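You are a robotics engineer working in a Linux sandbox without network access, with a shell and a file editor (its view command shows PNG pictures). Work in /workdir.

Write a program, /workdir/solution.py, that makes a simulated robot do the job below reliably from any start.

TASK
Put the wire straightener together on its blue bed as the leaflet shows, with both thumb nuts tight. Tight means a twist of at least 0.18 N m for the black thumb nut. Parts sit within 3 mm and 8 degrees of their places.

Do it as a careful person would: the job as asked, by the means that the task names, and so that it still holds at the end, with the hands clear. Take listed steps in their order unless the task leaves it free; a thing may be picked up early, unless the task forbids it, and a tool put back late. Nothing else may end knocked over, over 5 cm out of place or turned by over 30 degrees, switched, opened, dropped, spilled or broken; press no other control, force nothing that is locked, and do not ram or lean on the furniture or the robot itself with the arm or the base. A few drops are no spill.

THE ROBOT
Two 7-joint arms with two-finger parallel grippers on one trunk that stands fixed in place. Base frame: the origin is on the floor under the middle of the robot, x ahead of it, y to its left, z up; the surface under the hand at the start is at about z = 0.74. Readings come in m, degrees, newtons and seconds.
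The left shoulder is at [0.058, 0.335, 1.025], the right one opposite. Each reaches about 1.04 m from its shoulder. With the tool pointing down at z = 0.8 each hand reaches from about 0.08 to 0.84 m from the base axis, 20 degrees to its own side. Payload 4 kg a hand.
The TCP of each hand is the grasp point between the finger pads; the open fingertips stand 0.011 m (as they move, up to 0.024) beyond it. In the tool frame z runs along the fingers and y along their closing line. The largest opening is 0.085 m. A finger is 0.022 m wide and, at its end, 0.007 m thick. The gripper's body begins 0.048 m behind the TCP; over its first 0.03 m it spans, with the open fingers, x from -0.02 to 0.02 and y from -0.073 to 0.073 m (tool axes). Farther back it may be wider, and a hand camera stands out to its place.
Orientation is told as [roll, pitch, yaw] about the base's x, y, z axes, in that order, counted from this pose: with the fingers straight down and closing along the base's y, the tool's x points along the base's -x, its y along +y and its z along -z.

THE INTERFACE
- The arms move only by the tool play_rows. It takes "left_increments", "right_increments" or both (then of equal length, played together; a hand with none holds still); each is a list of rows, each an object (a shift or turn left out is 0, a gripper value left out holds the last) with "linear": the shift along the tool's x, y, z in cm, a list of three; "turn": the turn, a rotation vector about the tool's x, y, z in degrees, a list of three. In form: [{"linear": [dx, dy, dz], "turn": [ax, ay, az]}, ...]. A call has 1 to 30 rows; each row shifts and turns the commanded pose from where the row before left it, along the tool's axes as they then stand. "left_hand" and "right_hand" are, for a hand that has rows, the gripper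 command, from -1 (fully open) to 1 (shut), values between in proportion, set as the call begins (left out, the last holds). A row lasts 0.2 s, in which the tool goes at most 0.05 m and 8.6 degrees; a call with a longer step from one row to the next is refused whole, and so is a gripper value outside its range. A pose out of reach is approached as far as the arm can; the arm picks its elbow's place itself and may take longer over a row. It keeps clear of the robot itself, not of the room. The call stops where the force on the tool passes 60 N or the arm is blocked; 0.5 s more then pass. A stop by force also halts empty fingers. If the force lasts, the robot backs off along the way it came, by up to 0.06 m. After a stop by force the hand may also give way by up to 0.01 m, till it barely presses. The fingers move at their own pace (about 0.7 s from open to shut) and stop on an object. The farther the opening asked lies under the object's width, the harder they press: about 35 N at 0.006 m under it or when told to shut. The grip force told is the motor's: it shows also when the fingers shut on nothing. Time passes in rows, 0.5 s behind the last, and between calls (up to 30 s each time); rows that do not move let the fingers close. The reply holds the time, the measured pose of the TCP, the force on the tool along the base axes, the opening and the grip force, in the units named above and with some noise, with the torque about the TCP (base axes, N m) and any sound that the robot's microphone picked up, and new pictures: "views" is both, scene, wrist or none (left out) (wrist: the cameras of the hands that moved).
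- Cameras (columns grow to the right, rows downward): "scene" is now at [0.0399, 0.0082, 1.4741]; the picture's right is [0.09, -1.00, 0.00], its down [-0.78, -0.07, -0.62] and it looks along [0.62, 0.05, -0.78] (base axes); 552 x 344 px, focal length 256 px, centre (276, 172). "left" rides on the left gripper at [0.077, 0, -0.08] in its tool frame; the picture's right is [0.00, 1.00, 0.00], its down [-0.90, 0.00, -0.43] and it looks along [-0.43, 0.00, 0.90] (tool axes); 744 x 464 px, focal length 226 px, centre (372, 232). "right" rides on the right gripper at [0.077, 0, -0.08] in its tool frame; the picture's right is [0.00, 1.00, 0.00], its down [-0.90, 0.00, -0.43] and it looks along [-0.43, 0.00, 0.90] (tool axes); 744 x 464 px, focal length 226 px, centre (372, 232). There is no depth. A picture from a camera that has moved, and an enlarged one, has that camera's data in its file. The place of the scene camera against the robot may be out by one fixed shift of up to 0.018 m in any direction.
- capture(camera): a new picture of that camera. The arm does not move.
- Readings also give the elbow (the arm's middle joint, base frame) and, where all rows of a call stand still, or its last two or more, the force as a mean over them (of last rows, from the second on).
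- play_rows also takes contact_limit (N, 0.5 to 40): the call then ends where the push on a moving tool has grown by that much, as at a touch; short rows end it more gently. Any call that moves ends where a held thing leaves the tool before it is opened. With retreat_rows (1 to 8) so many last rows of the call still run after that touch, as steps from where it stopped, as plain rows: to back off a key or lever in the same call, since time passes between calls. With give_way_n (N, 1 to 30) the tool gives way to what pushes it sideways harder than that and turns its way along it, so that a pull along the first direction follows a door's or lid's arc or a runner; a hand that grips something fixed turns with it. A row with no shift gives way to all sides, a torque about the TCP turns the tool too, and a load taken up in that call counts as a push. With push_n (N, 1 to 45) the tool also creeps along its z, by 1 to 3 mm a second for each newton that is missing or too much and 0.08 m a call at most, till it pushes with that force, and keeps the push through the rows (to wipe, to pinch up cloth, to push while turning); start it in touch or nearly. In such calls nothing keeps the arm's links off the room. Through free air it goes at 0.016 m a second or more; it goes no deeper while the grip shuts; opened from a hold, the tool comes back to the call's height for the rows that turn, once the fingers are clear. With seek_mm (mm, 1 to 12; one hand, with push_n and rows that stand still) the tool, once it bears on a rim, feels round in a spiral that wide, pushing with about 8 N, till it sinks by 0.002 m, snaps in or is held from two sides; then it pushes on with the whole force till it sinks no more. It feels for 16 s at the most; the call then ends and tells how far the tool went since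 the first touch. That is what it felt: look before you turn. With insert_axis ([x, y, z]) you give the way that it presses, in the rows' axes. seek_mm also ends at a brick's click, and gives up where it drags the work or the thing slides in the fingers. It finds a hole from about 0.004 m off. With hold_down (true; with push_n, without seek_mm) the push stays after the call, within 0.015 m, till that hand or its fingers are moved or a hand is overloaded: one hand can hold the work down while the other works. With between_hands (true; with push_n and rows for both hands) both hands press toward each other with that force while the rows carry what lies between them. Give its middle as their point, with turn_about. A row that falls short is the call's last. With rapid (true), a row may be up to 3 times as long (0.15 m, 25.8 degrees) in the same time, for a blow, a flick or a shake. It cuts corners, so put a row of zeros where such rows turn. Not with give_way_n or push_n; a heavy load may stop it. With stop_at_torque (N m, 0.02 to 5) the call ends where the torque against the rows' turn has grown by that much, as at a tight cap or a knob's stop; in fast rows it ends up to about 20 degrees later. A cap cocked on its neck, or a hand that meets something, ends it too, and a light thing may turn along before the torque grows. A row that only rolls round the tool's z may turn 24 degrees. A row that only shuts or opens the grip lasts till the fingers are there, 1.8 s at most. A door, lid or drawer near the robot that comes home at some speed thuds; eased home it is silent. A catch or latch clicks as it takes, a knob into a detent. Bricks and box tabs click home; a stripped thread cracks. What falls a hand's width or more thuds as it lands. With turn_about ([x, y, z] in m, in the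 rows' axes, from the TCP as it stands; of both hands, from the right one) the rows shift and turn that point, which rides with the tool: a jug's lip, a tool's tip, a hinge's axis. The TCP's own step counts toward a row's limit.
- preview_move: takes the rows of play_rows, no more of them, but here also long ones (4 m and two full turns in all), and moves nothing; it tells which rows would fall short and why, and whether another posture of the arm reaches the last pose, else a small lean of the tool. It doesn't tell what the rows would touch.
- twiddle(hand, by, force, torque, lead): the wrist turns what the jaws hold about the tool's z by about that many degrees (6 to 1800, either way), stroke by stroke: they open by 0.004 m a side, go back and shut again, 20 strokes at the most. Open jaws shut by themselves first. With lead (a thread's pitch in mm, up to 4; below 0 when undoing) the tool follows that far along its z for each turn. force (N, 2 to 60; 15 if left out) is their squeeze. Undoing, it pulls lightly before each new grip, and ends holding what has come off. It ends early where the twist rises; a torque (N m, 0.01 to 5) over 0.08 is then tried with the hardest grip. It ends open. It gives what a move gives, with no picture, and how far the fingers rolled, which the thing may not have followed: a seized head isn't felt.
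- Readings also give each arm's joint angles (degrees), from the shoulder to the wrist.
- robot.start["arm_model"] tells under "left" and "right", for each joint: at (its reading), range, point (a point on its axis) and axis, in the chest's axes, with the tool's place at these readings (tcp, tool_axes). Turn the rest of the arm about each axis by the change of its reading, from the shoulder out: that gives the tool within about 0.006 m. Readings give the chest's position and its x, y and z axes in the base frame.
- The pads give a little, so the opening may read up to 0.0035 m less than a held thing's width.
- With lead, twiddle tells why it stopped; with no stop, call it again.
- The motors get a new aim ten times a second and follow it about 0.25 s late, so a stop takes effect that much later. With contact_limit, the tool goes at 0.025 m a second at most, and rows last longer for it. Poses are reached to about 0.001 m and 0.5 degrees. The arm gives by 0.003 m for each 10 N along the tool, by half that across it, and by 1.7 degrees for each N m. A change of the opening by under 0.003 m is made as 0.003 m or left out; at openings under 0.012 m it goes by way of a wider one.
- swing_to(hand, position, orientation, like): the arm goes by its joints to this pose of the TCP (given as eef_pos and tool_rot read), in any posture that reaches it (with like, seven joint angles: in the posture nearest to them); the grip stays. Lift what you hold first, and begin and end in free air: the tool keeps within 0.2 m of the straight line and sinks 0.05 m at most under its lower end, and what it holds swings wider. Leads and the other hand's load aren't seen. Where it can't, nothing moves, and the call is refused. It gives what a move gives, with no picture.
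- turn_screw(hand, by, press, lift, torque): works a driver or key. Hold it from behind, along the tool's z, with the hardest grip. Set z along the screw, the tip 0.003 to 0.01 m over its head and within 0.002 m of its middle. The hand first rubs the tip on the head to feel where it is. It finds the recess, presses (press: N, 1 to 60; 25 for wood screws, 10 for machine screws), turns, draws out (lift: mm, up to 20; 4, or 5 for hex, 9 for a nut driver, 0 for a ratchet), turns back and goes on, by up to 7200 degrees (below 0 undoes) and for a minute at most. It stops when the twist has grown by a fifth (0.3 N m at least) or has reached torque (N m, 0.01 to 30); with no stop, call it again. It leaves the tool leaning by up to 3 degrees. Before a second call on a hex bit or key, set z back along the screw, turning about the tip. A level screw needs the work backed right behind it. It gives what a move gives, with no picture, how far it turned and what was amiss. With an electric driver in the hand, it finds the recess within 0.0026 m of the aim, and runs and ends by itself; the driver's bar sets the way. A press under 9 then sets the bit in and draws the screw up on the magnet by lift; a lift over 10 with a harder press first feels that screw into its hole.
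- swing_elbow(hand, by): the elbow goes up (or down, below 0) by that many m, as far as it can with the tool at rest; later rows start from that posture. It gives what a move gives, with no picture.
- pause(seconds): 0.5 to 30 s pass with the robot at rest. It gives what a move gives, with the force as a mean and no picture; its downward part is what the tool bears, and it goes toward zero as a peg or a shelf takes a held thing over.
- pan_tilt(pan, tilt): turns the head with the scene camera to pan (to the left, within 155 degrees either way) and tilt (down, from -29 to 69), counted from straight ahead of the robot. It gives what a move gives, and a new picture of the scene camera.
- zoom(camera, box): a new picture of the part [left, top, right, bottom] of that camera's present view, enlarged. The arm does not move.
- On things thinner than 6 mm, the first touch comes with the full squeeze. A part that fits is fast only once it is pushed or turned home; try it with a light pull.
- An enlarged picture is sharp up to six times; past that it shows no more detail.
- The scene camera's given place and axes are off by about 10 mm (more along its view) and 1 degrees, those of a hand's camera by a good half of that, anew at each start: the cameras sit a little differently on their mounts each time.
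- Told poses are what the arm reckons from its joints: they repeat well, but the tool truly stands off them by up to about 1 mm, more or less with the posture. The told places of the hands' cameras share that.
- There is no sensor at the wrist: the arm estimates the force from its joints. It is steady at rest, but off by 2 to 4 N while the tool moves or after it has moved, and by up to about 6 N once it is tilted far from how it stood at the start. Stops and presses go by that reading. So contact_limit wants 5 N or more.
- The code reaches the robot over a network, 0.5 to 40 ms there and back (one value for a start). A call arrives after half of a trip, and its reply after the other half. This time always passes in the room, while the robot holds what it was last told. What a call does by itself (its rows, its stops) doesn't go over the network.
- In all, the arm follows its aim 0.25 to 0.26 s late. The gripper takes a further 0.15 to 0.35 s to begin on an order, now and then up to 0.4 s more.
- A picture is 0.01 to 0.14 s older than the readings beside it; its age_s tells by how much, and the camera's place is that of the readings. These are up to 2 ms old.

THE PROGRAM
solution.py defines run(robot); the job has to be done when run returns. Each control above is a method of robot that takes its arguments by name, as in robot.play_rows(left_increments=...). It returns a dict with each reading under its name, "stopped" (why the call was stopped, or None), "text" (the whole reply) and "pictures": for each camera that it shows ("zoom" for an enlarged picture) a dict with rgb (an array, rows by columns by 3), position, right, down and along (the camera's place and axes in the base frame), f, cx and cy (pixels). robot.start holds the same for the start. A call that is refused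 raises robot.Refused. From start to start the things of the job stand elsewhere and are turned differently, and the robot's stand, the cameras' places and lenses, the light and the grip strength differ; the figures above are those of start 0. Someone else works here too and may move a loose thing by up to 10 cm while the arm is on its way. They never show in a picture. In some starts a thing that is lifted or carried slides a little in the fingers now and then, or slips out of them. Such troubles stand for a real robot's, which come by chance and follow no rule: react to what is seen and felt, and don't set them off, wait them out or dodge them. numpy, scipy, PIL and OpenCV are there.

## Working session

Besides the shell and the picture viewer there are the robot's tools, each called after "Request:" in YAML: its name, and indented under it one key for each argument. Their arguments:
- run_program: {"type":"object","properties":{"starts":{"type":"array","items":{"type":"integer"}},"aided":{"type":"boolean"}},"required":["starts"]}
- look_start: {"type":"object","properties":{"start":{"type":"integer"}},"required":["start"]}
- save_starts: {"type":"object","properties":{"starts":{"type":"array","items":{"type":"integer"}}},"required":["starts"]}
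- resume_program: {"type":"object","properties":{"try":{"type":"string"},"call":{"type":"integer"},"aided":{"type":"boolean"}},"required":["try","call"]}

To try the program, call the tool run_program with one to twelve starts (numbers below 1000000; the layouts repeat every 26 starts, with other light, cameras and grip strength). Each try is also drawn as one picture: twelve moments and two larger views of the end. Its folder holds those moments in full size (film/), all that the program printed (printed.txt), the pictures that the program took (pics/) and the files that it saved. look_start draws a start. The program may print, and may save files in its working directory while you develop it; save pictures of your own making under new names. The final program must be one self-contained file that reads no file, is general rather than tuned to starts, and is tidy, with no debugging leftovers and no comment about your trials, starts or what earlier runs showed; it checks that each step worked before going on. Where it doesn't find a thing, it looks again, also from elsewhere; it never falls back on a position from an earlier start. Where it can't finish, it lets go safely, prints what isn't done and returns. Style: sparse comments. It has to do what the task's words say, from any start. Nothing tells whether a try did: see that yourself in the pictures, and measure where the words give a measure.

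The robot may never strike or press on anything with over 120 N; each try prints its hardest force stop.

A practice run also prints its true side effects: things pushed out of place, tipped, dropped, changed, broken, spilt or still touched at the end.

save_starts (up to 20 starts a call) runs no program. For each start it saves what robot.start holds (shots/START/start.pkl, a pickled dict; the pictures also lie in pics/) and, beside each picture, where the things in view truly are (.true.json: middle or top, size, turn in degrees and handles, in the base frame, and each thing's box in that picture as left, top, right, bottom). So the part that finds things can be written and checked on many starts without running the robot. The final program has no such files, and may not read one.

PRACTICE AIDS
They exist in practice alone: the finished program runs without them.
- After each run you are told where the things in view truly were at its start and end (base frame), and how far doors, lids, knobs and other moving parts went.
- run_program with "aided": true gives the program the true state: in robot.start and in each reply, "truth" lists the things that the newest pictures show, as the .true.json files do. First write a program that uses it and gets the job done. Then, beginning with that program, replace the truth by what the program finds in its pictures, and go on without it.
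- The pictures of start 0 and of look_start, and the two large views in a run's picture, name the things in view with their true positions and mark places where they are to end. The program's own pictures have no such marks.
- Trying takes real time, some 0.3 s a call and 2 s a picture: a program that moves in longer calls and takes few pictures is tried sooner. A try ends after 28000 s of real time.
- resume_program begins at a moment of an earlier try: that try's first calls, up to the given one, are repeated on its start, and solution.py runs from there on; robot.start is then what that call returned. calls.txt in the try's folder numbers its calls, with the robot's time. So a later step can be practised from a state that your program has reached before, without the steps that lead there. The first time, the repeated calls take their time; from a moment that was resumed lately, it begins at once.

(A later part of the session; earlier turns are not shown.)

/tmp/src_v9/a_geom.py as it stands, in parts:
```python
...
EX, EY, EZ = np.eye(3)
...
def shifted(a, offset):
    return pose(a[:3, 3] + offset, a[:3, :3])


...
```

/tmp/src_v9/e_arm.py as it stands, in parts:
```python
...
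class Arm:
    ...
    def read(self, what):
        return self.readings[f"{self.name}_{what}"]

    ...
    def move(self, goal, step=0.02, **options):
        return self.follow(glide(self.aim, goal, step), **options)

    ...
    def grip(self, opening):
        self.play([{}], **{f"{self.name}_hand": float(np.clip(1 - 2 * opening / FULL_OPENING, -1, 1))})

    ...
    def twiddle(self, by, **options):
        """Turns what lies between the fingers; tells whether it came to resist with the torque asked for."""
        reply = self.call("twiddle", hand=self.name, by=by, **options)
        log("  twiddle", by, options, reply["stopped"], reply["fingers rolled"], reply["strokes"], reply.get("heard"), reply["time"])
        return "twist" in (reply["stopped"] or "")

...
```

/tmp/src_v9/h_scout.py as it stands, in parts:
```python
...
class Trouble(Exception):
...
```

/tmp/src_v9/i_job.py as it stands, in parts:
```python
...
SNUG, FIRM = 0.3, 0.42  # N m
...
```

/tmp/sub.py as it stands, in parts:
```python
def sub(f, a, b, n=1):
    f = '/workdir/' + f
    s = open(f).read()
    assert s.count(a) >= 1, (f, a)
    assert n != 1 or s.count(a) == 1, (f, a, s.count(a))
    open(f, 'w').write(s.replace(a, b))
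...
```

View /workdir/runs/044_start30/film.png

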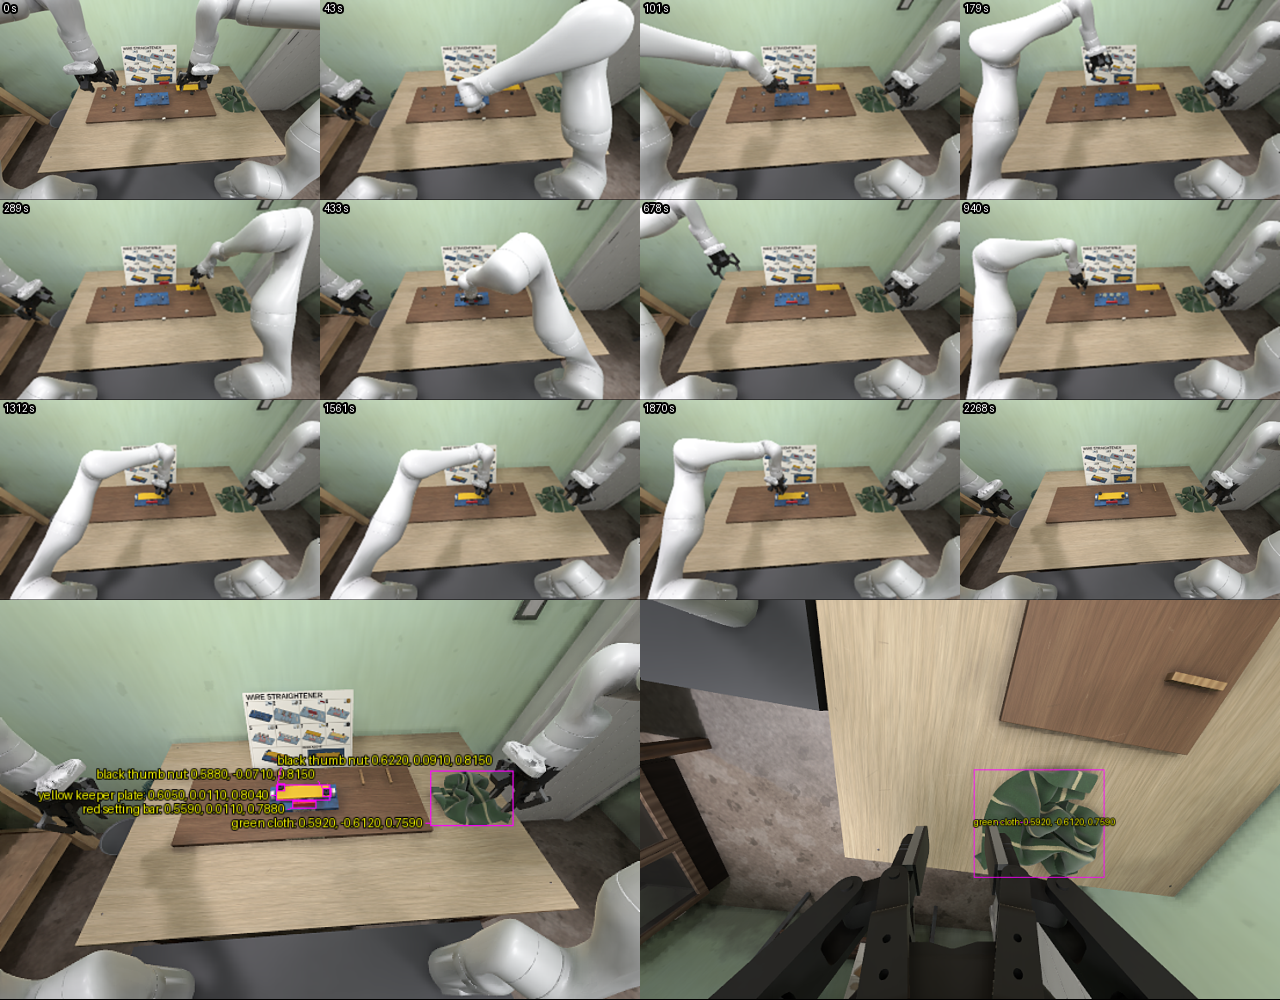

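```bash
cd /workdir; for s in 54 57 26 30 32 33; do echo == $s; ls runs/044_start$s; cat runs/044_start$s/printed.txt | tail -3; grep -n -i twiddle runs/044_start$s/calls.txt | cut -c1-260 | tail -12; done
```

```text
== 54
calls.txt
film
film.png
pics
printed.txt
solution.py
The straightener is assembled and both nuts are tight.
330:330 907.3 s twiddle
338:338 983.6 s twiddle
346:346 1027.3 s twiddle
347:347 1039.3 s twiddle
378:378 1172.8 s twiddle
386:386 1247.1 s twiddle
394:394 1300.5 s twiddle
395:395 1312.4 s twiddle
== 57
calls.txt
film
film.png
pics
printed.txt
solution.py
The straightener is assembled and both nuts are tight.
401:401 1110.2 s twiddle
409:409 1184.7 s twiddle
417:417 1237.9 s twiddle
418:418 1249.5 s twiddle
444:444 1354.9 s twiddle
452:452 1430.6 s twiddle
460:460 1482.7 s twiddle
461:461 1507.8 s twiddle
462:462 1519.5 s twiddle
== 26
calls.txt
film
film.png
pics
printed.txt
solution.py
The straightener is assembled and both nuts are tight.
320:320 856.2 s twiddle
328:328 932.8 s twiddle
336:336 985.3 s twiddle
337:337 997.5 s twiddle
400:400 1204.9 s twiddle
408:408 1279.0 s twiddle
416:416 1333.1 s twiddle
417:417 1368.6 s twiddle
418:418 1380.6 s twiddle
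== 30
calls.txt
film
film.png
pics
printed.txt
solution.py
The straightener is assembled and both nuts are tight.
445:445 1458.4 s twiddle
453:453 1503.3 s twiddle
454:454 1536.5 s twiddle
455:455 1561.3 s twiddle
548:548 1870.2 s twiddle
556:556 1946.2 s twiddle
564:564 2030.3 s twiddle
565:565 2053.2 s twiddle
566:566 2096.5 s twiddle
574:574 2163.1 s twiddle
575:575 2192.2 s twiddle
576:576 2226.4 s twiddle
== 32
calls.txt
film
film.png
pics
printed.txt
solution.py
The straightener is assembled and both nuts are tight.
334:334 892.0 s twiddle
344:344 973.4 s twiddle
354:354 1021.5 s twiddle
355:355 1051.2 s twiddle
473:473 1446.8 s twiddle
481:481 1522.0 s twiddle
489:489 1576.3 s twiddle
490:490 1588.0 s twiddle
== 33
calls.txt
film
film.png
pics
printed.txt
solution.py
The straightener is assembled and both nuts are tight.
358:358 927.9 s twiddle
366:366 1003.7 s twiddle
374:374 1047.1 s twiddle
375:375 1058.8 s twiddle
404:404 1185.2 s twiddle
412:412 1259.6 s twiddle
420:420 1314.2 s twiddle
421:421 1326.3 s twiddle
```

```bash
cd /workdir && grep -n "def " src/i_job.py; sed -n '/def tighten/,/def assemble/p' solution.py; sed -n '425,470p;535,592p' runs/044_start30/calls.txt | tr '\n' ';'
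```

```text
24:    def __init__(self, hold, thing, held):
28:    def present(self):
31:    def tool_for(self, at):
34:    def measure(self, shot, others):
39:        def moved():
62:    def __init__(self, robot):
66:    def missing(self, kind):
69:    def seat(self, step):
72:    def candidates(self, step):
87:    def look_again(self, thing):
94:    def read_hole(self, guide):
105:    def take(self, thing, hold, brush=0):
140:    def carry(self, at):
146:    def let_go(self):
151:    def lose(self):
158:    def free_places(self):
173:    def set_down(self, at=None):
193:    def leave(self, at):
202:    def uncover(self, thing):
222:    def track_bed(self, shot, others):
232:    def lower(self, goal, entry):
234:        def short():
246:    def insert(self, step, move):
281:    def release(self, step):
288:    def is_home(self, step, off):
295:    def seated(self, step, arm):
318:    def review(self):
331:    def choose(self, step):
354:    def advance(self, step):
373:    def jostle(self, thing):
387:    def nut_height(self, step, arm):
404:    def tighten(self, step):
406:        def tools():
437:    def pending(self, steps):
440:    def assemble(self):
458:    def withdraw(self):
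465:def run(robot):
    def tighten(self, step):
        """Screws a nut down till it turns no more and is seen to sit on the plate."""
        def tools():
            stud = apply(self.bed.at, np.array([*step.place[:2], 0]) * MM)
            spot = (*stud[:2], self.seats[step].at[2, 3] + (7 + finger_tip(26)) * MM)
            return np.array([pose(spot, aimed(rot(EY * -lean * DEG) @ -EZ, spin * DEG))
                             for lean in (0, 3, 6) for spin in range(0, 360, 10)])

        costs = np.array([arm.strain(tools()) + arm.wariness(tools()) + (arm.posture(tools())[2] / (90 * DEG)) ** 2
                          for arm in self.arms])
        costs += (angle(tools()[:, :3, 2], -EZ) / DEG) ** 2
        side, choice = np.unravel_index(costs.argmin(), costs.shape)
        arm, firm = self.arms[side], False
        for _ in range(7):
            self.go(arm, shifted(tools()[choice], 0.02 * EZ))
            arm.grip(40)
            height = self.nut_height(step, arm)
            if height is None:
                return
            if firm and height < 1.5:
                return self.tight.add(step)
            if not self.go(arm, shifted(tools()[choice], 0.02 * EZ)):
                return arm.tried.append(tools()[choice])
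            if arm.move(tools()[choice], 0.004, contact_limit=10):
                if firm:  # it has bound before reaching the plate
                    arm.twiddle(-360, lead=-THREAD_PITCH, force=40)
                    firm = False
                elif arm.twiddle(1800, lead=THREAD_PITCH, torque=SNUG) or height < 0.5:
                    firm = arm.twiddle(300, torque=FIRM) or arm.twiddle(300, torque=SNUG) or height < 0.5
            arm.grip(40)
            arm.move(shifted(arm.aim, 0.02 * EZ))

    def pending(self, steps):
        return [step for step in steps if step not in self.seats or step.kind == "nut" and step not in self.tight]

    def assemble(self):
425 1172.7 s play_rows;426 1174.3 s play_rows;427 1237.2 s twiddle;428 1238.0 s play_rows;429 1238.9 s play_rows;430 1244.3 s play_rows;431 1245.0 s play_rows;432 1245.0 s zoom;433 1247.3 s play_rows;434 1249.0 s play_rows;435 1311.6 s twiddle;436 1312.4 s play_rows;437 1313.4 s play_rows;438 1318.7 s play_rows;439 1319.4 s play_rows;440 1319.4 s zoom;441 1321.3 s play_rows;442 1322.9 s play_rows;443 1394.2 s twiddle;444 1425.8 s twiddle;445 1458.4 s twiddle;446 1459.1 s play_rows;447 1460.2 s play_rows;448 1465.5 s play_rows;449 1466.3 s play_rows;450 1466.3 s zoom;451 1468.5 s play_rows;452 1470.1 s play_rows;453 1503.3 s twiddle;454 1536.5 s twiddle;455 1561.3 s twiddle;456 1562.1 s play_rows;457 1563.0 s play_rows;458 1568.3 s play_rows;459 1569.0 s play_rows;460 1569.1 s zoom;461 1580.0 s play_rows;462 1585.8 s play_rows;463 1587.0 s play_rows;464 1587.0 s zoom;465 1588.7 s play_rows;466 1590.7 s play_rows;467 1592.0 s play_rows;468 1593.2 s play_rows;469 1598.6 s play_rows;470 1598.7 s zoom;535 1774.1 s zoom;536 1775.2 s play_rows;537 1776.7 s play_rows;538 1793.9 s play_rows;539 1795.4 s play_rows;540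 1796.9 s play_rows;541 1798.0 s play_rows;542 1798.1 s zoom;543 1802.0 s play_rows;544 1802.7 s play_rows;545 1802.7 s zoom;546 1804.9 s play_rows;547 1806.5 s play_rows;548 1870.2 s twiddle;549 1871.0 s play_rows;550 1871.9 s play_rows;551 1877.3 s play_rows;552 1878.1 s play_rows;553 1878.1 s zoom;554 1880.2 s play_rows;555 1882.0 s play_rows;556 1946.2 s twiddle;557 1947.0 s play_rows;558 1948.0 s play_rows;559 1953.4 s play_rows;560 1954.2 s play_rows;561 1954.2 s zoom;562 1956.2 s play_rows;563 1958.0 s play_rows;564 2030.3 s twiddle;565 2053.2 s twiddle;566 2096.5 s twiddle;567 2097.2 s play_rows;568 2098.3 s play_rows;569 2101.7 s play_rows;570 2102.4 s play_rows;571 2102.4 s zoom;572 2104.3 s play_rows;573 2106.1 s play_rows;574 2163.1 s twiddle;575 2192.2 s twiddle;576 2226.4 s twiddle;577 2227.1 s play_rows;578 2228.1 s play_rows;579 2231.0 s play_rows;580 2231.8 s play_rows;581 2231.8 s zoom;582 2236.7 s play_rows;583 2236.8 s zoom;584 2240.7 s play_rows;585 2246.7 s play_rows;586 2246.7 s zoom;587 2249.3 s play_rows;588 2249.4 s zoom;589 2256.8 s play_rows;590 2261.9 s play_rows;591 2261.9 s zoom;592 2267.9 s play_rows;
```

```bash
cd /workdir && ls runs/044_start30/pics | grep png | tr '\n' ' '; head -5 runs/044_start30/calls.txt; cat dev/mont.py
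```

```text
000_left.png 000_right.png 000_scene.png 004_right.png 007_zoom.png 010_zoom.png 013_zoom.png 016_zoom.png 019_zoom.png 023_zoom.png 029_zoom.png 032_zoom.png 036_zoom.png 040_zoom.png 043_zoom.png 045_zoom.png 048_left.png 049_zoom.png 050_zoom.png 052_zoom.png 053_zoom.png 055_zoom.png 056_zoom.png 058_zoom.png 059_zoom.png 062_left.png 063_zoom.png 065_zoom.png 066_zoom.png 067_zoom.png 069_zoom.png 073_right.png 074_zoom.png 075_zoom.png 078_zoom.png 080_zoom.png 082_zoom.png 084_zoom.png 087_zoom.png 089_zoom.png 091_zoom.png 094_zoom.png 096_zoom.png 099_zoom.png 102_zoom.png 105_zoom.png 107_zoom.png 109_zoom.png 114_zoom.png 120_zoom.png 127_zoom.png 130_zoom.png 137_zoom.png 144_zoom.png 148_zoom.png 155_zoom.png 161_zoom.png 165_zoom.png 171_zoom.png 177_zoom.png 182_zoom.png 188_zoom.png 193_zoom.png 202_zoom.png 205_right.png 206_zoom.png 207_zoom.png 208_zoom.png 209_zoom.png 211_zoom.png 213_zoom.png 216_zoom.png 219_zoom.png 221_zoom.png 223_zoom.png 226_zoom.png 228_zoom.png 230_right.png 231_zoom.png 232_zoom.png 233_zoom.png 234_zoom.png 236_right.png 237_zoom.png 238_zoom.png 244_left.png 245_zoom.png 247_zoom.png 249_zoom.png 253_right.png 254_zoom.png 255_zoom.png 256_zoom.png 257_zoom.png 261_right.png 262_zoom.png 263_zoom.png 264_zoom.png 265_zoom.png 268_right.png 271_right.png 274_left.png 275_zoom.png 278_left.png 281_zoom.png 287_zoom.png 292_zoom.png 295_zoom.png 301_zoom.png 306_zoom.png 310_zoom.png 316_zoom.png 321_zoom.png 324_zoom.png 331_zoom.png 336_zoom.png 339_zoom.png 345_zoom.png 350_zoom.png 354_zoom.png 360_zoom.png 365_zoom.png 368_zoom.png 374_zoom.png 379_zoom.png 384_zoom.png 390_zoom.png 396_zoom.png 398_zoom.png 401_right.png 405_zoom.png 412_zoom.png 417_zoom.png 419_zoom.png 421_zoom.png 424_zoom.png 426_zoom.png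 428_zoom.png 430_zoom.png 432_zoom.png 434_zoom.png 438_zoom.png 445_zoom.png 450_zoom.png 453_zoom.png 460_zoom.png 465_zoom.png 469_zoom.png 479_zoom.png 488_zoom.png 499_zoom.png 511_zoom.png 515_zoom.png 521_zoom.png 527_zoom.png 530_zoom.png 532_zoom.png 535_left.png 536_zoom.png 538_zoom.png 542_zoom.png 545_zoom.png 548_zoom.png 554_zoom.png 558_zoom.png 562_left.png 565_zoom.png 572_zoom.png 576_zoom.png 579_left.png 582_zoom.png 588_zoom.png 595_zoom.png 598_zoom.png 607_zoom.png 615_zoom.png 626_zoom.png 637_zoom.png 639_zoom.png 642_zoom.png 644_zoom.png 647_zoom.png 1 3.7 s play_rows
2 6.0 s play_rows
3 6.0 s capture
4 13.4 s play_rows
5 13.4 s zoom
import sys
from PIL import Image, ImageDraw
def mont(files,out,cols=2,scale=1.0,rot=0):
    ims=[Image.open(f).convert('RGB') for f in files]
    w=int(max(i.width for i in ims)*scale);h=int(max(i.height for i in ims)*scale)
    W=Image.new('RGB',(w*cols,h*((len(ims)+cols-1)//cols)))
    for k,(im,f) in enumerate(zip(ims,files)):
        if rot: im=im.rotate(rot)
        im=im.resize((int(im.width*scale),int(im.height*scale)),Image.LANCZOS)
        ImageDraw.Draw(im).text((3,3),f.split('/')[-1],fill=(255,255,0))
        W.paste(im,(w*(k%cols),h*(k//cols)))
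    W.save(out)
if __name__=='__main__':
    mont(sys.argv[5:],sys.argv[1],int(sys.argv[2]),float(sys.argv[3]),int(sys.argv[4]))
```

```bash
cd /workdir && grep -n "SNUG\|FIRM\|THREAD_PITCH" solution.py | head; sed -n '/    def twiddle/,/^    def [a-s]/p' solution.py; sed -n '/def nut_height/,/def tighten/p' solution.py; grep -h -i "twid" runs/*/log.txt 2>/dev/null | cut -c1-400 | tail -30; ls runs | tail -30
```

```text
1711:PLATE_TOP, THREAD_PITCH = POST_TOP + 6, 1.0
1712:SNUG, FIRM = 0.3, 0.42  # N m
2103:                    arm.twiddle(-360, lead=-THREAD_PITCH, force=40)
2105:                elif arm.twiddle(1800, lead=THREAD_PITCH, torque=SNUG) or height < 0.5:
2106:                    firm = arm.twiddle(300, torque=FIRM) or arm.twiddle(300, torque=SNUG) or height < 0.5
    def twiddle(self, by, **options):
        """Turns what lies between the fingers; tells whether it came to resist with the torque asked for."""
        reply = self.call("twiddle", hand=self.name, by=by, **options)
        return "twist" in (reply["stopped"] or "")

    def snap(self, points=None):
    def nut_height(self, step, arm):
        """Measures from the side how far a nut stands above the plate (mm); gives None if it isn't on its stud."""
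        nut, shots = self.seats.pop(step), []
        while arm:
            shots.append(arm.snap(around(nut.centre, 0.05)))
            self.track_bed(shots[-1], [nut])
            places = [np.array([*step.place[:2], PLATE_TOP + height]) * MM for height in range(10)]
            trials = [Thing("nut", self.bed.at @ pose(place)) for place in places]
            slack = (0.15, 0.15, 1, 0.3, 0.3, 1)
            score, trial = best_of((refine(t, shots[-1:], slack, self.things, (1, 0.6, 0.4)), t) for t in trials)
            if score > 0.45:
                self.seats[step] = trial
                return (inv(self.bed.at) @ trial.at)[2, 3] / MM - PLATE_TOP
            arm = len(shots) < 4 and self.face(nut.centre, 0.18, afresh(shots, nut.centre))
        return None

    def tighten(self, step):
  twiddle 1800 {'lead': 1.0, 'torque': 0.3} None 900.0 6 None 1205.0
  twiddle 1800 {'lead': 1.0, 'torque': 0.3} the twist at the wrist rose to the torque asked for 373.0 5 None 1259.7
  twiddle 300 {'torque': 0.42} the twist at the wrist rose to the torque asked for 1.0 2 None 1272.3
  twiddle 1800 {'lead': 1.0, 'torque': 0.3} None 890.0 6 None 1388.5
  twiddle 1800 {'lead': 1.0, 'torque': 0.3} None 880.0 6 None 1465.2
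  twiddle 1800 {'lead': 1.0, 'torque': 0.3} the twist at the wrist rose to the torque asked for 404.0 5 None 1520.2
  twiddle 300 {'torque': 0.42} None 300.0 5 None 1556.4
  twiddle 300 {'torque': 0.3} the twist at the wrist rose to the torque asked for 1.0 2 None 1568.7
  twiddle 1800 {'lead': 1.0, 'torque': 0.3} None 910.0 6 None 1224.6
  twiddle 1800 {'lead': 1.0, 'torque': 0.3} None 910.0 6 None 1309.5
  twiddle 1800 {'lead': 1.0, 'torque': 0.3} the twist at the wrist rose to the torque asked for 384.0 5 None 1368.0
  twiddle 300 {'torque': 0.42} it turns too hard, or the strokes slip, at about 0.40 N m 141.0 4 None 1397.0
  twiddle 300 {'torque': 0.3} the twist at the wrist rose to the torque asked for 229.0 4 None 1429.9
  twiddle 1800 {'lead': 1.0, 'torque': 0.3} None 890.0 6 None 1639.7
  twiddle 1800 {'lead': 1.0, 'torque': 0.3} None 890.0 6 None 1715.5
  twiddle 1800 {'lead': 1.0, 'torque': 0.3} the twist at the wrist rose to the torque asked for 591.0 9 None 1807.3
  twiddle 300 {'torque': 0.42} None 300.0 4 None 1840.0
  twiddle 300 {'torque': 0.3} None 300.0 6 None 1884.1
  twiddle 1800 {'lead': 1.0, 'torque': 0.3} None 537.0 8 None 1961.4
  twiddle 300 {'torque': 0.42} None 300.0 3 None 1985.4
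  twiddle 300 {'torque': 0.3} None 300.0 5 None 2031.2
  twiddle 1800 {'lead': 1.0, 'torque': 0.3} None 910.0 6 None 1360.3
  twiddle 1800 {'lead': 1.0, 'torque': 0.3} None 910.0 6 None 1436.2
  twiddle 1800 {'lead': 1.0, 'torque': 0.3} the twist at the wrist rose to the torque asked for 371.0 5 None 1488.2
  twiddle 300 {'torque': 0.42} None 299.0 4 None 1525.1
  twiddle 300 {'torque': 0.3} the twist at the wrist rose to the torque asked for 1.0 2 None 1537.1
  twiddle 1800 {'lead': 1.0, 'torque': 0.3} None 890.0 6 None 1720.8
  twiddle 1800 {'lead': 1.0, 'torque': 0.3} None 880.0 6 None 1795.7
  twiddle 1800 {'lead': 1.0, 'torque': 0.3} the twist at the wrist rose to the torque asked for 404.0 5 None 1849.5
  twiddle 300 {'torque': 0.42} the twist at the wrist rose to the torque asked for 1.0 2 None 1861.9
034_start21
034_start22
034_start23
034_start24
034_start25
035_start23
036_start23
036_start34
036_start36
036_start37
036_start44
036_start47
037_start23
038_start49
038_start60
040_start23
041_start23
042_start27
042_start28
042_start29
042_start31
042_start73
042_start75
043_start3
044_start26
044_start30
044_start32
044_start33
044_start54
044_start57
```

```bash
cd /workdir && cp solution.py /tmp/final_v9.py && cat > solution.py <<'E'
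import numpy as np
def run(robot):
    s=robot.start
    print(s['text'])
    def show(tag,r):
        print(tag, 'stop',r['stopped'],'tq',r['left_wrist_torque'],'F',r['left_contact_force'],'w',r['left_gripper_width'],'g',r['left_grasp_force'],'rot',r['left_tool_rot'])
    z={'linear':[0,0,0]}
    show('rest',robot.play_rows(left_increments=[z]*4))
    show('shut',robot.play_rows(left_increments=[z]*8,left_hand=1))
    for k in range(12):
        show('turn %d'%k,robot.play_rows(left_increments=[{'turn':[0,0,1.5]}]*2+[z]*3))
    show('open',robot.play_rows(left_increments=[z]*5,left_hand=0.1))
    show('back',robot.play_rows(left_increments=[{'turn':[0,0,-6]}]*6+[z]*2))
    for tq in (0.18,0.22,0.26,0.3):
        r=robot.twiddle(hand='left',by=120,torque=tq)
        print(tq,r['stopped']); print(r['text'][-500:])
    r=robot.twiddle(hand='left',by=120,torque=0.3,force=60)
    print('f60',r['stopped']); print(r['text'][-500:])
E
```

```text
(no output)
```

Request:
resume_program:
  try: "044_start30"
  call: 455

```text
start 30: the program ran to its end; ended at 1702 s after 21 calls; force stops 0; side effects: none; picture: runs/045_start30/film.png
truly, at the start (base frame, m): slide block middle [0.529, 0.21, 0.771], turned -90.0 degrees; white wire guide middle [0.437, -0.065, 0.755], turned 11.0 degrees; slide block middle [0.529, 0.275, 0.771], turned -90.0 degrees; white wire guide middle [0.474, -0.222, 0.773], turned 1.0 degrees; brass spacer middle [0.724, -0.105, 0.763], turned -6.0 degrees; brass spacer middle [0.57, 0.268, 0.763], turned 87.0 degrees; grooved roller middle [0.715, 0.101, 0.765], turned -75.0 degrees; grooved roller middle [0.745, 0.231, 0.765], turned -45.0 degrees; grooved roller middle [0.655, 0.375, 0.765], turned -113.0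 degrees; grooved roller middle [0.732, 0.384, 0.765], turned -81.0 degrees; grooved roller middle [0.679, 0.23, 0.765], turned 178.0 degrees; red setting bar middle [0.764, -0.096, 0.771], turned -89.0 degrees; yellow keeper plate middle [0.7, -0.28, 0.773], turned -90.0 degrees; black thumb nut middle [0.69, -0.41, 0.766], turned 174.0 degrees; black thumb nut middle [0.64, -0.3, 0.766], turned 134.0 degrees; blue straightener bed middle [0.605, 0.01, 0.788], turned -90.0 degrees
truly, at the end (base frame, m): slide block middle [0.582, -0.015, 0.788], turned -90.0 degrees; white wire guide middle [0.605, 0.12, 0.79], turned -90.0 degrees; slide block middle [0.582, 0.035, 0.788], turned -90.0 degrees; white wire guide middle [0.605, -0.1, 0.79], turned -89.0 degrees; brass spacer middle [0.622, -0.04, 0.78], turned 22.0 degrees; brass spacer middle [0.622, 0.01, 0.78], turned -160.0 degrees; grooved roller middle [0.622, -0.04, 0.792], turned 105.0 degrees; grooved roller middle [0.622, 0.01, 0.792], turned -32.0 degrees; grooved roller middle [0.589, 0.034, 0.792], turned -9.0 degrees; grooved roller middle [0.622, 0.06, 0.792], turned 96.0 degrees; grooved roller middle [0.589, -0.015, 0.792], turned -166.0 degrees; red setting bar middle [0.559, 0.011, 0.788], turned -90.0 degrees; yellow keeper plate middle [0.605, 0.011, 0.804], turned 90.0 degrees; black thumb nut middle [0.588, -0.071, 0.815], turned -100.0 degrees; black thumb nut middle [0.64, -0.3, 0.766], turned 134.0 degrees; blue straightener bed middle [0.605, 0.01, 0.788], turned -90.0 degrees
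t_wrist_torque: [0.32, -0.25, 0.07]
right_gripper_width: 0.0376
right_grasp_force: 0.1
right_joint angles: [-60.6, 16.5, -42.4, 101.9, 12.0, 66.3, 114.7]
right_elbow: [0.11, -0.4339, 1.4298]
chest position: [0.0, 0.0, 1.0249]
chest axes: [[1.0, 0.0, 0.0], [0.0, 1.0, 0.0], [0.0, 0.0, 1.0]]
head pan, tilt: [-4.3, 52.3]
fingers rolled: 0.0
strokes: 2
stopped: the twist at the wrist rose to the torque asked for
0.22 the twist at the wrist rose to the torque asked for
 -79.9]
right_contact_force: [-1.6, -2.1, 0.4]
right_mean force: [-1.52, -2.05, 0.44]
right_wrist_torque: [0.38, -0.26, 0.07]
right_gripper_width: 0.0376
right_grasp_force: 0.1
right_joint angles: [-60.6, 16.5, -42.4, 101.9, 12.0, 66.3, 114.7]
right_elbow: [0.11, -0.4339, 1.4298]
chest position: [0.0, 0.0, 1.0249]
chest axes: [[1.0, 0.0, 0.0], [0.0, 1.0, 0.0], [0.0, 0.0, 1.0]]
head pan, tilt: [-4.3, 52.3]
fingers rolled: 1.0
strokes: 2
stopped: the twist at the wrist rose to the torque asked for
0.26 None
_pos: [0.3908, -0.4995, 0.9947]
right_tool_rot: [0.0, 0.1, -79.9]
right_contact_force: [-2.0, -2.3, -0.4]
right_mean force: [-1.79, -2.3, -0.33]
right_wrist_torque: [0.32, -0.3, -0.01]
right_gripper_width: 0.0376
right_grasp_force: 0.0
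right_joint angles: [-60.6, 16.5, -42.4, 101.9, 12.0, 66.3, 114.7]
right_elbow: [0.11, -0.4339, 1.4298]
chest position: [0.0, 0.0, 1.0249]
chest axes: [[1.0, 0.0, 0.0], [0.0, 1.0, 0.0], [0.0, 0.0, 1.0]]
head pan, tilt: [-4.3, 52.3]
fingers rolled: 120.0
strokes: 2
0.3 None
_pos: [0.3908, -0.4995, 0.9947]
right_tool_rot: [0.0, 0.1, -79.9]
right_contact_force: [-2.2, -2.8, -1.1]
right_mean force: [-2.1, -2.67, -0.88]
right_wrist_torque: [0.36, -0.27, 0.01]
right_gripper_width: 0.0376
right_grasp_force: 0.0
right_joint angles: [-60.6, 16.5, -42.3, 101.9, 12.0, 66.3, 114.7]
right_elbow: [0.11, -0.4339, 1.4298]
chest position: [0.0, 0.0, 1.0249]
chest axes: [[1.0, 0.0, 0.0], [0.0, 1.0, 0.0], [0.0, 0.0, 1.0]]
head pan, tilt: [-4.3, 52.3]
fingers rolled: 120.0
strokes: 3
f60 None
os: [0.3908, -0.4995, 0.9947]
right_tool_rot: [0.0, 0.1, -79.9]
right_contact_force: [-1.2, -2.1, -0.8]
right_mean force: [-1.39, -2.31, -0.86]
right_wrist_torque: [0.24, -0.09, -0.03]
right_gripper_width: 0.0376
right_grasp_force: 0.0
right_joint angles: [-60.6, 16.5, -42.3, 101.9, 11.9, 66.3, 114.8]
right_elbow: [0.11, -0.4339, 1.4298]
chest position: [0.0, 0.0, 1.0249]
chest axes: [[1.0, 0.0, 0.0], [0.0, 1.0, 0.0], [0.0, 0.0, 1.0]]
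head pan, tilt: [-4.3, 52.3]
fingers rolled: 120.0
strokes: 3
```

```bash
cd /workdir && cp /tmp/final_v9.py solution.py; grep -v "^right_\|^chest\|^head" runs/045_start30/printed.txt | cut -c1-220 | head -70; cat runs/045_start30/calls.txt | tail -22; grep -h -i "twid" runs/*/log.txt | grep -c . ; grep -i -B1 -A1 "twiddle 300" runs/*/log.txt | grep twiddle | grep None.*None | cut -c1-200 | head -40
```

```text
time: 1561.3
left_eef_pos: [0.5874, -0.0704, 0.8409]
left_tool_rot: [-0.1, -0.9, -28.8]
left_contact_force: [1.0, -1.8, -1.6]
left_mean force: [1.0, -1.61, -1.56]
left_wrist_torque: [0.21, 0.06, -0.06]
left_gripper_width: 0.0387
left_grasp_force: 0.1
left_joint angles: [25.4, 62.6, -35.3, 48.6, 32.2, 75.3, 156.9]
left_elbow: [0.3989, 0.1769, 1.2221]
fingers rolled: 300.0
strokes: 3
rest stop None tq [0.2, 0.06, -0.06] F [1.0, -1.8, -1.7] w 0.0387 g 0.1 rot [-0.1, -0.9, -28.8]
shut stop None tq [0.22, -0.02, 0.0] F [0.9, -1.7, -1.7] w 0.0256 g 22.1 rot [-0.1, -1.0, -28.7]
turn 0 stop None tq [0.25, -0.13, 0.16] F [0.8, -1.7, -1.4] w 0.0256 g 22.1 rot [-0.1, -1.0, -31.4]
turn 1 stop None tq [0.27, 0.0, 0.1] F [1.0, -1.9, -1.2] w 0.026 g 21.8 rot [-0.1, -1.0, -34.5]
turn 2 stop None tq [0.22, 0.06, 0.0] F [3.5, -2.5, -0.9] w 0.026 g 21.8 rot [0.0, -1.2, -37.5]
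turn 3 stop None tq [0.03, 0.0, 0.12] F [0.9, -0.1, -0.3] w 0.026 g 21.5 rot [0.1, -1.2, -40.4]
turn 4 stop None tq [-0.06, -0.14, -0.05] F [1.2, -0.6, 0.0] w 0.026 g 22.0 rot [0.1, -1.2, -43.5]
turn 5 stop None tq [0.29, -0.12, -0.11] F [0.2, -1.1, 0.1] w 0.0256 g 22.1 rot [0.2, -1.2, -46.6]
turn 6 stop None tq [0.0, 0.0, -0.06] F [0.1, -0.7, 0.6] w 0.0252 g 21.5 rot [0.1, -0.9, -49.6]
turn 7 stop None tq [-0.01, -0.03, 0.09] F [0.4, -1.0, -0.3] w 0.0252 g 22.0 rot [0.3, -0.8, -52.5]
turn 8 stop None tq [0.1, -0.24, -0.08] F [-0.3, -1.1, -0.1] w 0.0252 g 21.6 rot [0.5, -0.9, -55.3]
turn 9 stop None tq [0.17, -0.22, -0.09] F [0.7, -1.0, 0.0] w 0.0256 g 22.0 rot [0.4, -0.7, -58.5]
turn 10 stop None tq [0.2, -0.18, 0.0] F [-0.4, -0.8, -0.6] w 0.0256 g 22.2 rot [0.6, -1.0, -61.4]
turn 11 stop None tq [0.14, -0.17, -0.04] F [0.5, -3.4, 1.3] w 0.0256 g 21.8 rot [0.6, -1.1, -61.5]
open stop None tq [0.28, -0.22, -0.17] F [-0.6, -1.4, -0.6] w 0.038 g 0.1 rot [0.3, -1.1, -61.8]
back stop None tq [0.15, -0.2, 0.07] F [-0.4, -1.0, -0.9] w 0.038 g 0.1 rot [-0.1, -1.0, -25.8]
0.18 the twist at the wrist rose to the torque asked for
 -79.9]
fingers rolled: 0.0
strokes: 2
stopped: the twist at the wrist rose to the torque asked for
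0.22 the twist at the wrist rose to the torque asked for
 -79.9]
fingers rolled: 1.0
strokes: 2
stopped: the twist at the wrist rose to the torque asked for
0.26 None
_pos: [0.3908, -0.4995, 0.9947]
fingers rolled: 120.0
strokes: 2
0.3 None
_pos: [0.3908, -0.4995, 0.9947]
fingers rolled: 120.0
strokes: 3
f60 None
os: [0.3908, -0.4995, 0.9947]
fingers rolled: 120.0
strokes: 3
455 1561.3 s twiddle
456 1562.7 s play_rows
457 1565.2 s play_rows
458 1566.7 s play_rows
459 1568.3 s play_rows
460 1569.8 s play_rows
461 1571.3 s play_rows
462 1572.9 s play_rows
463 1574.4 s play_rows
464 1575.9 s play_rows
465 1577.5 s play_rows
466 1579.0 s play_rows
467 1580.5 s play_rows
468 1582.1 s play_rows
469 1583.7 s play_rows
470 1585.6 s play_rows
471 1587.7 s play_rows
472 1605.6 s twiddle
473 1617.9 s twiddle
474 1634.7 s twiddle
475 1666.5 s twiddle
476 1702.2 s twiddle
159
runs/032_start14/log.txt:  twiddle 300 {'torque': 0.42} None 300.0 3 None 916.2
runs/032_start14/log.txt:  twiddle 300 {'torque': 0.42} None 300.0 3 None 1191.9
runs/036_start37/log.txt:  twiddle 300 {'torque': 0.42} None 300.0 5 None 1556.4
runs/036_start44/log.txt:  twiddle 300 {'torque': 0.42} None 300.0 4 None 1840.0
runs/036_start44/log.txt:  twiddle 300 {'torque': 0.3} None 300.0 6 None 1884.1
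runs/036_start44/log.txt-  twiddle 1800 {'lead': 1.0, 'torque': 0.3} None 537.0 8 None 1961.4
runs/036_start44/log.txt:  twiddle 300 {'torque': 0.42} None 300.0 3 None 1985.4
runs/036_start44/log.txt:  twiddle 300 {'torque': 0.3} None 300.0 5 None 2031.2
runs/038_start60/log.txt:  twiddle 300 {'torque': 0.42} None 299.0 4 None 1525.1
```

```bash
cd /workdir && sed -n '404,457p' src/i_job.py; grep -n "SNUG, FIRM" src/*.py; sed -n '60,66p' src/i_job.py
```

```text
    def tighten(self, step):
        """Screws a nut down till it turns no more and is seen to sit on the plate."""
        def tools():
            stud = apply(self.bed.at, np.array([*step.place[:2], 0]) * MM)
            spot = (*stud[:2], self.seats[step].at[2, 3] + (7 + finger_tip(26)) * MM)
            return np.array([pose(spot, aimed(rot(EY * -lean * DEG) @ -EZ, spin * DEG))
                             for lean in (0, 3, 6) for spin in range(0, 360, 10)])

        costs = np.array([arm.strain(tools()) + arm.wariness(tools()) + (arm.posture(tools())[2] / (90 * DEG)) ** 2
                          for arm in self.arms])
        costs += (angle(tools()[:, :3, 2], -EZ) / DEG) ** 2
        side, choice = np.unravel_index(costs.argmin(), costs.shape)
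        arm, firm = self.arms[side], False
        log("tighten", arm.name, costs.min(), arm.readings["time"])
        for _ in range(7):
            self.go(arm, shifted(tools()[choice], 0.02 * EZ))
            arm.grip(40)
            height = self.nut_height(step, arm)
            if height is None:
                return
            if firm and height < 1.5:
                return self.tight.add(step)
            if not self.go(arm, shifted(tools()[choice], 0.02 * EZ)):
                return arm.tried.append(tools()[choice])
            if arm.move(tools()[choice], 0.004, contact_limit=10):
                if firm:  # it has bound before reaching the plate
                    arm.twiddle(-360, lead=-THREAD_PITCH, force=40)
                    firm = False
                elif arm.twiddle(1800, lead=THREAD_PITCH, torque=SNUG) or height < 0.5:
                    firm = arm.twiddle(300, torque=FIRM) or arm.twiddle(300, torque=SNUG) or height < 0.5
            arm.grip(40)
            arm.move(shifted(arm.aim, 0.02 * EZ))

    def pending(self, steps):
        return [step for step in steps if step not in self.seats or step.kind == "nut" and step not in self.tight]

    def assemble(self):
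        self.survey()
        log("survey", self.arms[0].readings["time"], self.lacking())
        attempts = collections.Counter()
        for stage in (STEPS[:-3], STEPS):
            while steps := self.pending(stage) or self.review():
                step = steps[0]
                attempts[step] += 1
                if attempts[step] > 20:
                    raise Trouble(f"a {step.kind} could not be fitted")
                if attempts[step] == 1:
                    for arm in self.arms:
                        arm.tried, arm.shortfalls = [], 0
                if step in self.seats:
                    self.tighten(step)
                else:
                    self.advance(step)

src/i_job.py:18:SNUG, FIRM = 0.3, 0.42  # N m

class Job(Scout):
    def __init__(self, robot):
        super().__init__(robot)
        self.load, self.tight = None, set()

    def missing(self, kind):
```

```bash
cd /workdir && cat > /tmp/e.py <<'E'
exec(open('/tmp/sub.py').read())
f='src/i_job.py'
sub(f,'SNUG, FIRM = 0.3, 0.42  # N m','SNUG, TWISTS = 0.3, (0.42, 0.3, 0.22, 0.18)  # N m; a weak grip slips before the harder twists')
sub(f,'''or height < 0.5:
                    firm = arm.twiddle(300, torque=FIRM) or arm.twiddle(300, torque=SNUG) or height < 0.5
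            arm.grip(40)
            arm.move(shifted(arm.aim, 0.02 * EZ))
''','''or height < 1.5:
                    firm = any(arm.twiddle(300, torque=twist) for twist in TWISTS)
            arm.grip(40)
            arm.move(shifted(arm.aim, 0.02 * EZ))
        if height < 1.5 and not firm:
            raise Trouble("the fingers slip on a nut before it is tight")
''')
E
cat /tmp/sub.py; python3 /tmp/e.py; ./final.sh; awk 'length>120' solution.py; diff /tmp/final_v9.py solution.py; python3 -c "import solution"; rm -rf __pycache__; cp solution.py /tmp/final_v10.py
```

```text
def sub(f, a, b, n=1):
    f = '/workdir/' + f
    s = open(f).read()
    assert s.count(a) >= 1, (f, a)
    assert n != 1 or s.count(a) == 1, (f, a, s.count(a))
    open(f, 'w').write(s.replace(a, b))
def between(f, a, b, new):
    f = '/workdir/' + f
    s = open(f).read()
    assert s.count(a) == 1, (f, a, s.count(a))
    i = s.index(a); j = s.index(b, i) if b else len(s)
    open(f, 'w').write(s[:i] + new + s[j:])
396:        self.tone = cv2.GaussianBlur(np.log(self.rgb.astype(np.float32) + 16), (0, 0), 0.8)
2149 solution.py
1712c1712
< SNUG, FIRM = 0.3, 0.42  # N m
---
> SNUG, TWISTS = 0.3, (0.42, 0.3, 0.22, 0.18)  # N m; a weak grip slips before the harder twists
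2105,2106c2105,2106
<                 elif arm.twiddle(1800, lead=THREAD_PITCH, torque=SNUG) or height < 0.5:
<                     firm = arm.twiddle(300, torque=FIRM) or arm.twiddle(300, torque=SNUG) or height < 0.5
---
>                 elif arm.twiddle(1800, lead=THREAD_PITCH, torque=SNUG) or height < 1.5:
>                     firm = any(arm.twiddle(300, torque=twist) for twist in TWISTS)
2108a2109,2110
>         if height < 1.5 and not firm:
>             raise Trouble("the fingers slip on a nut before it is tight")
```

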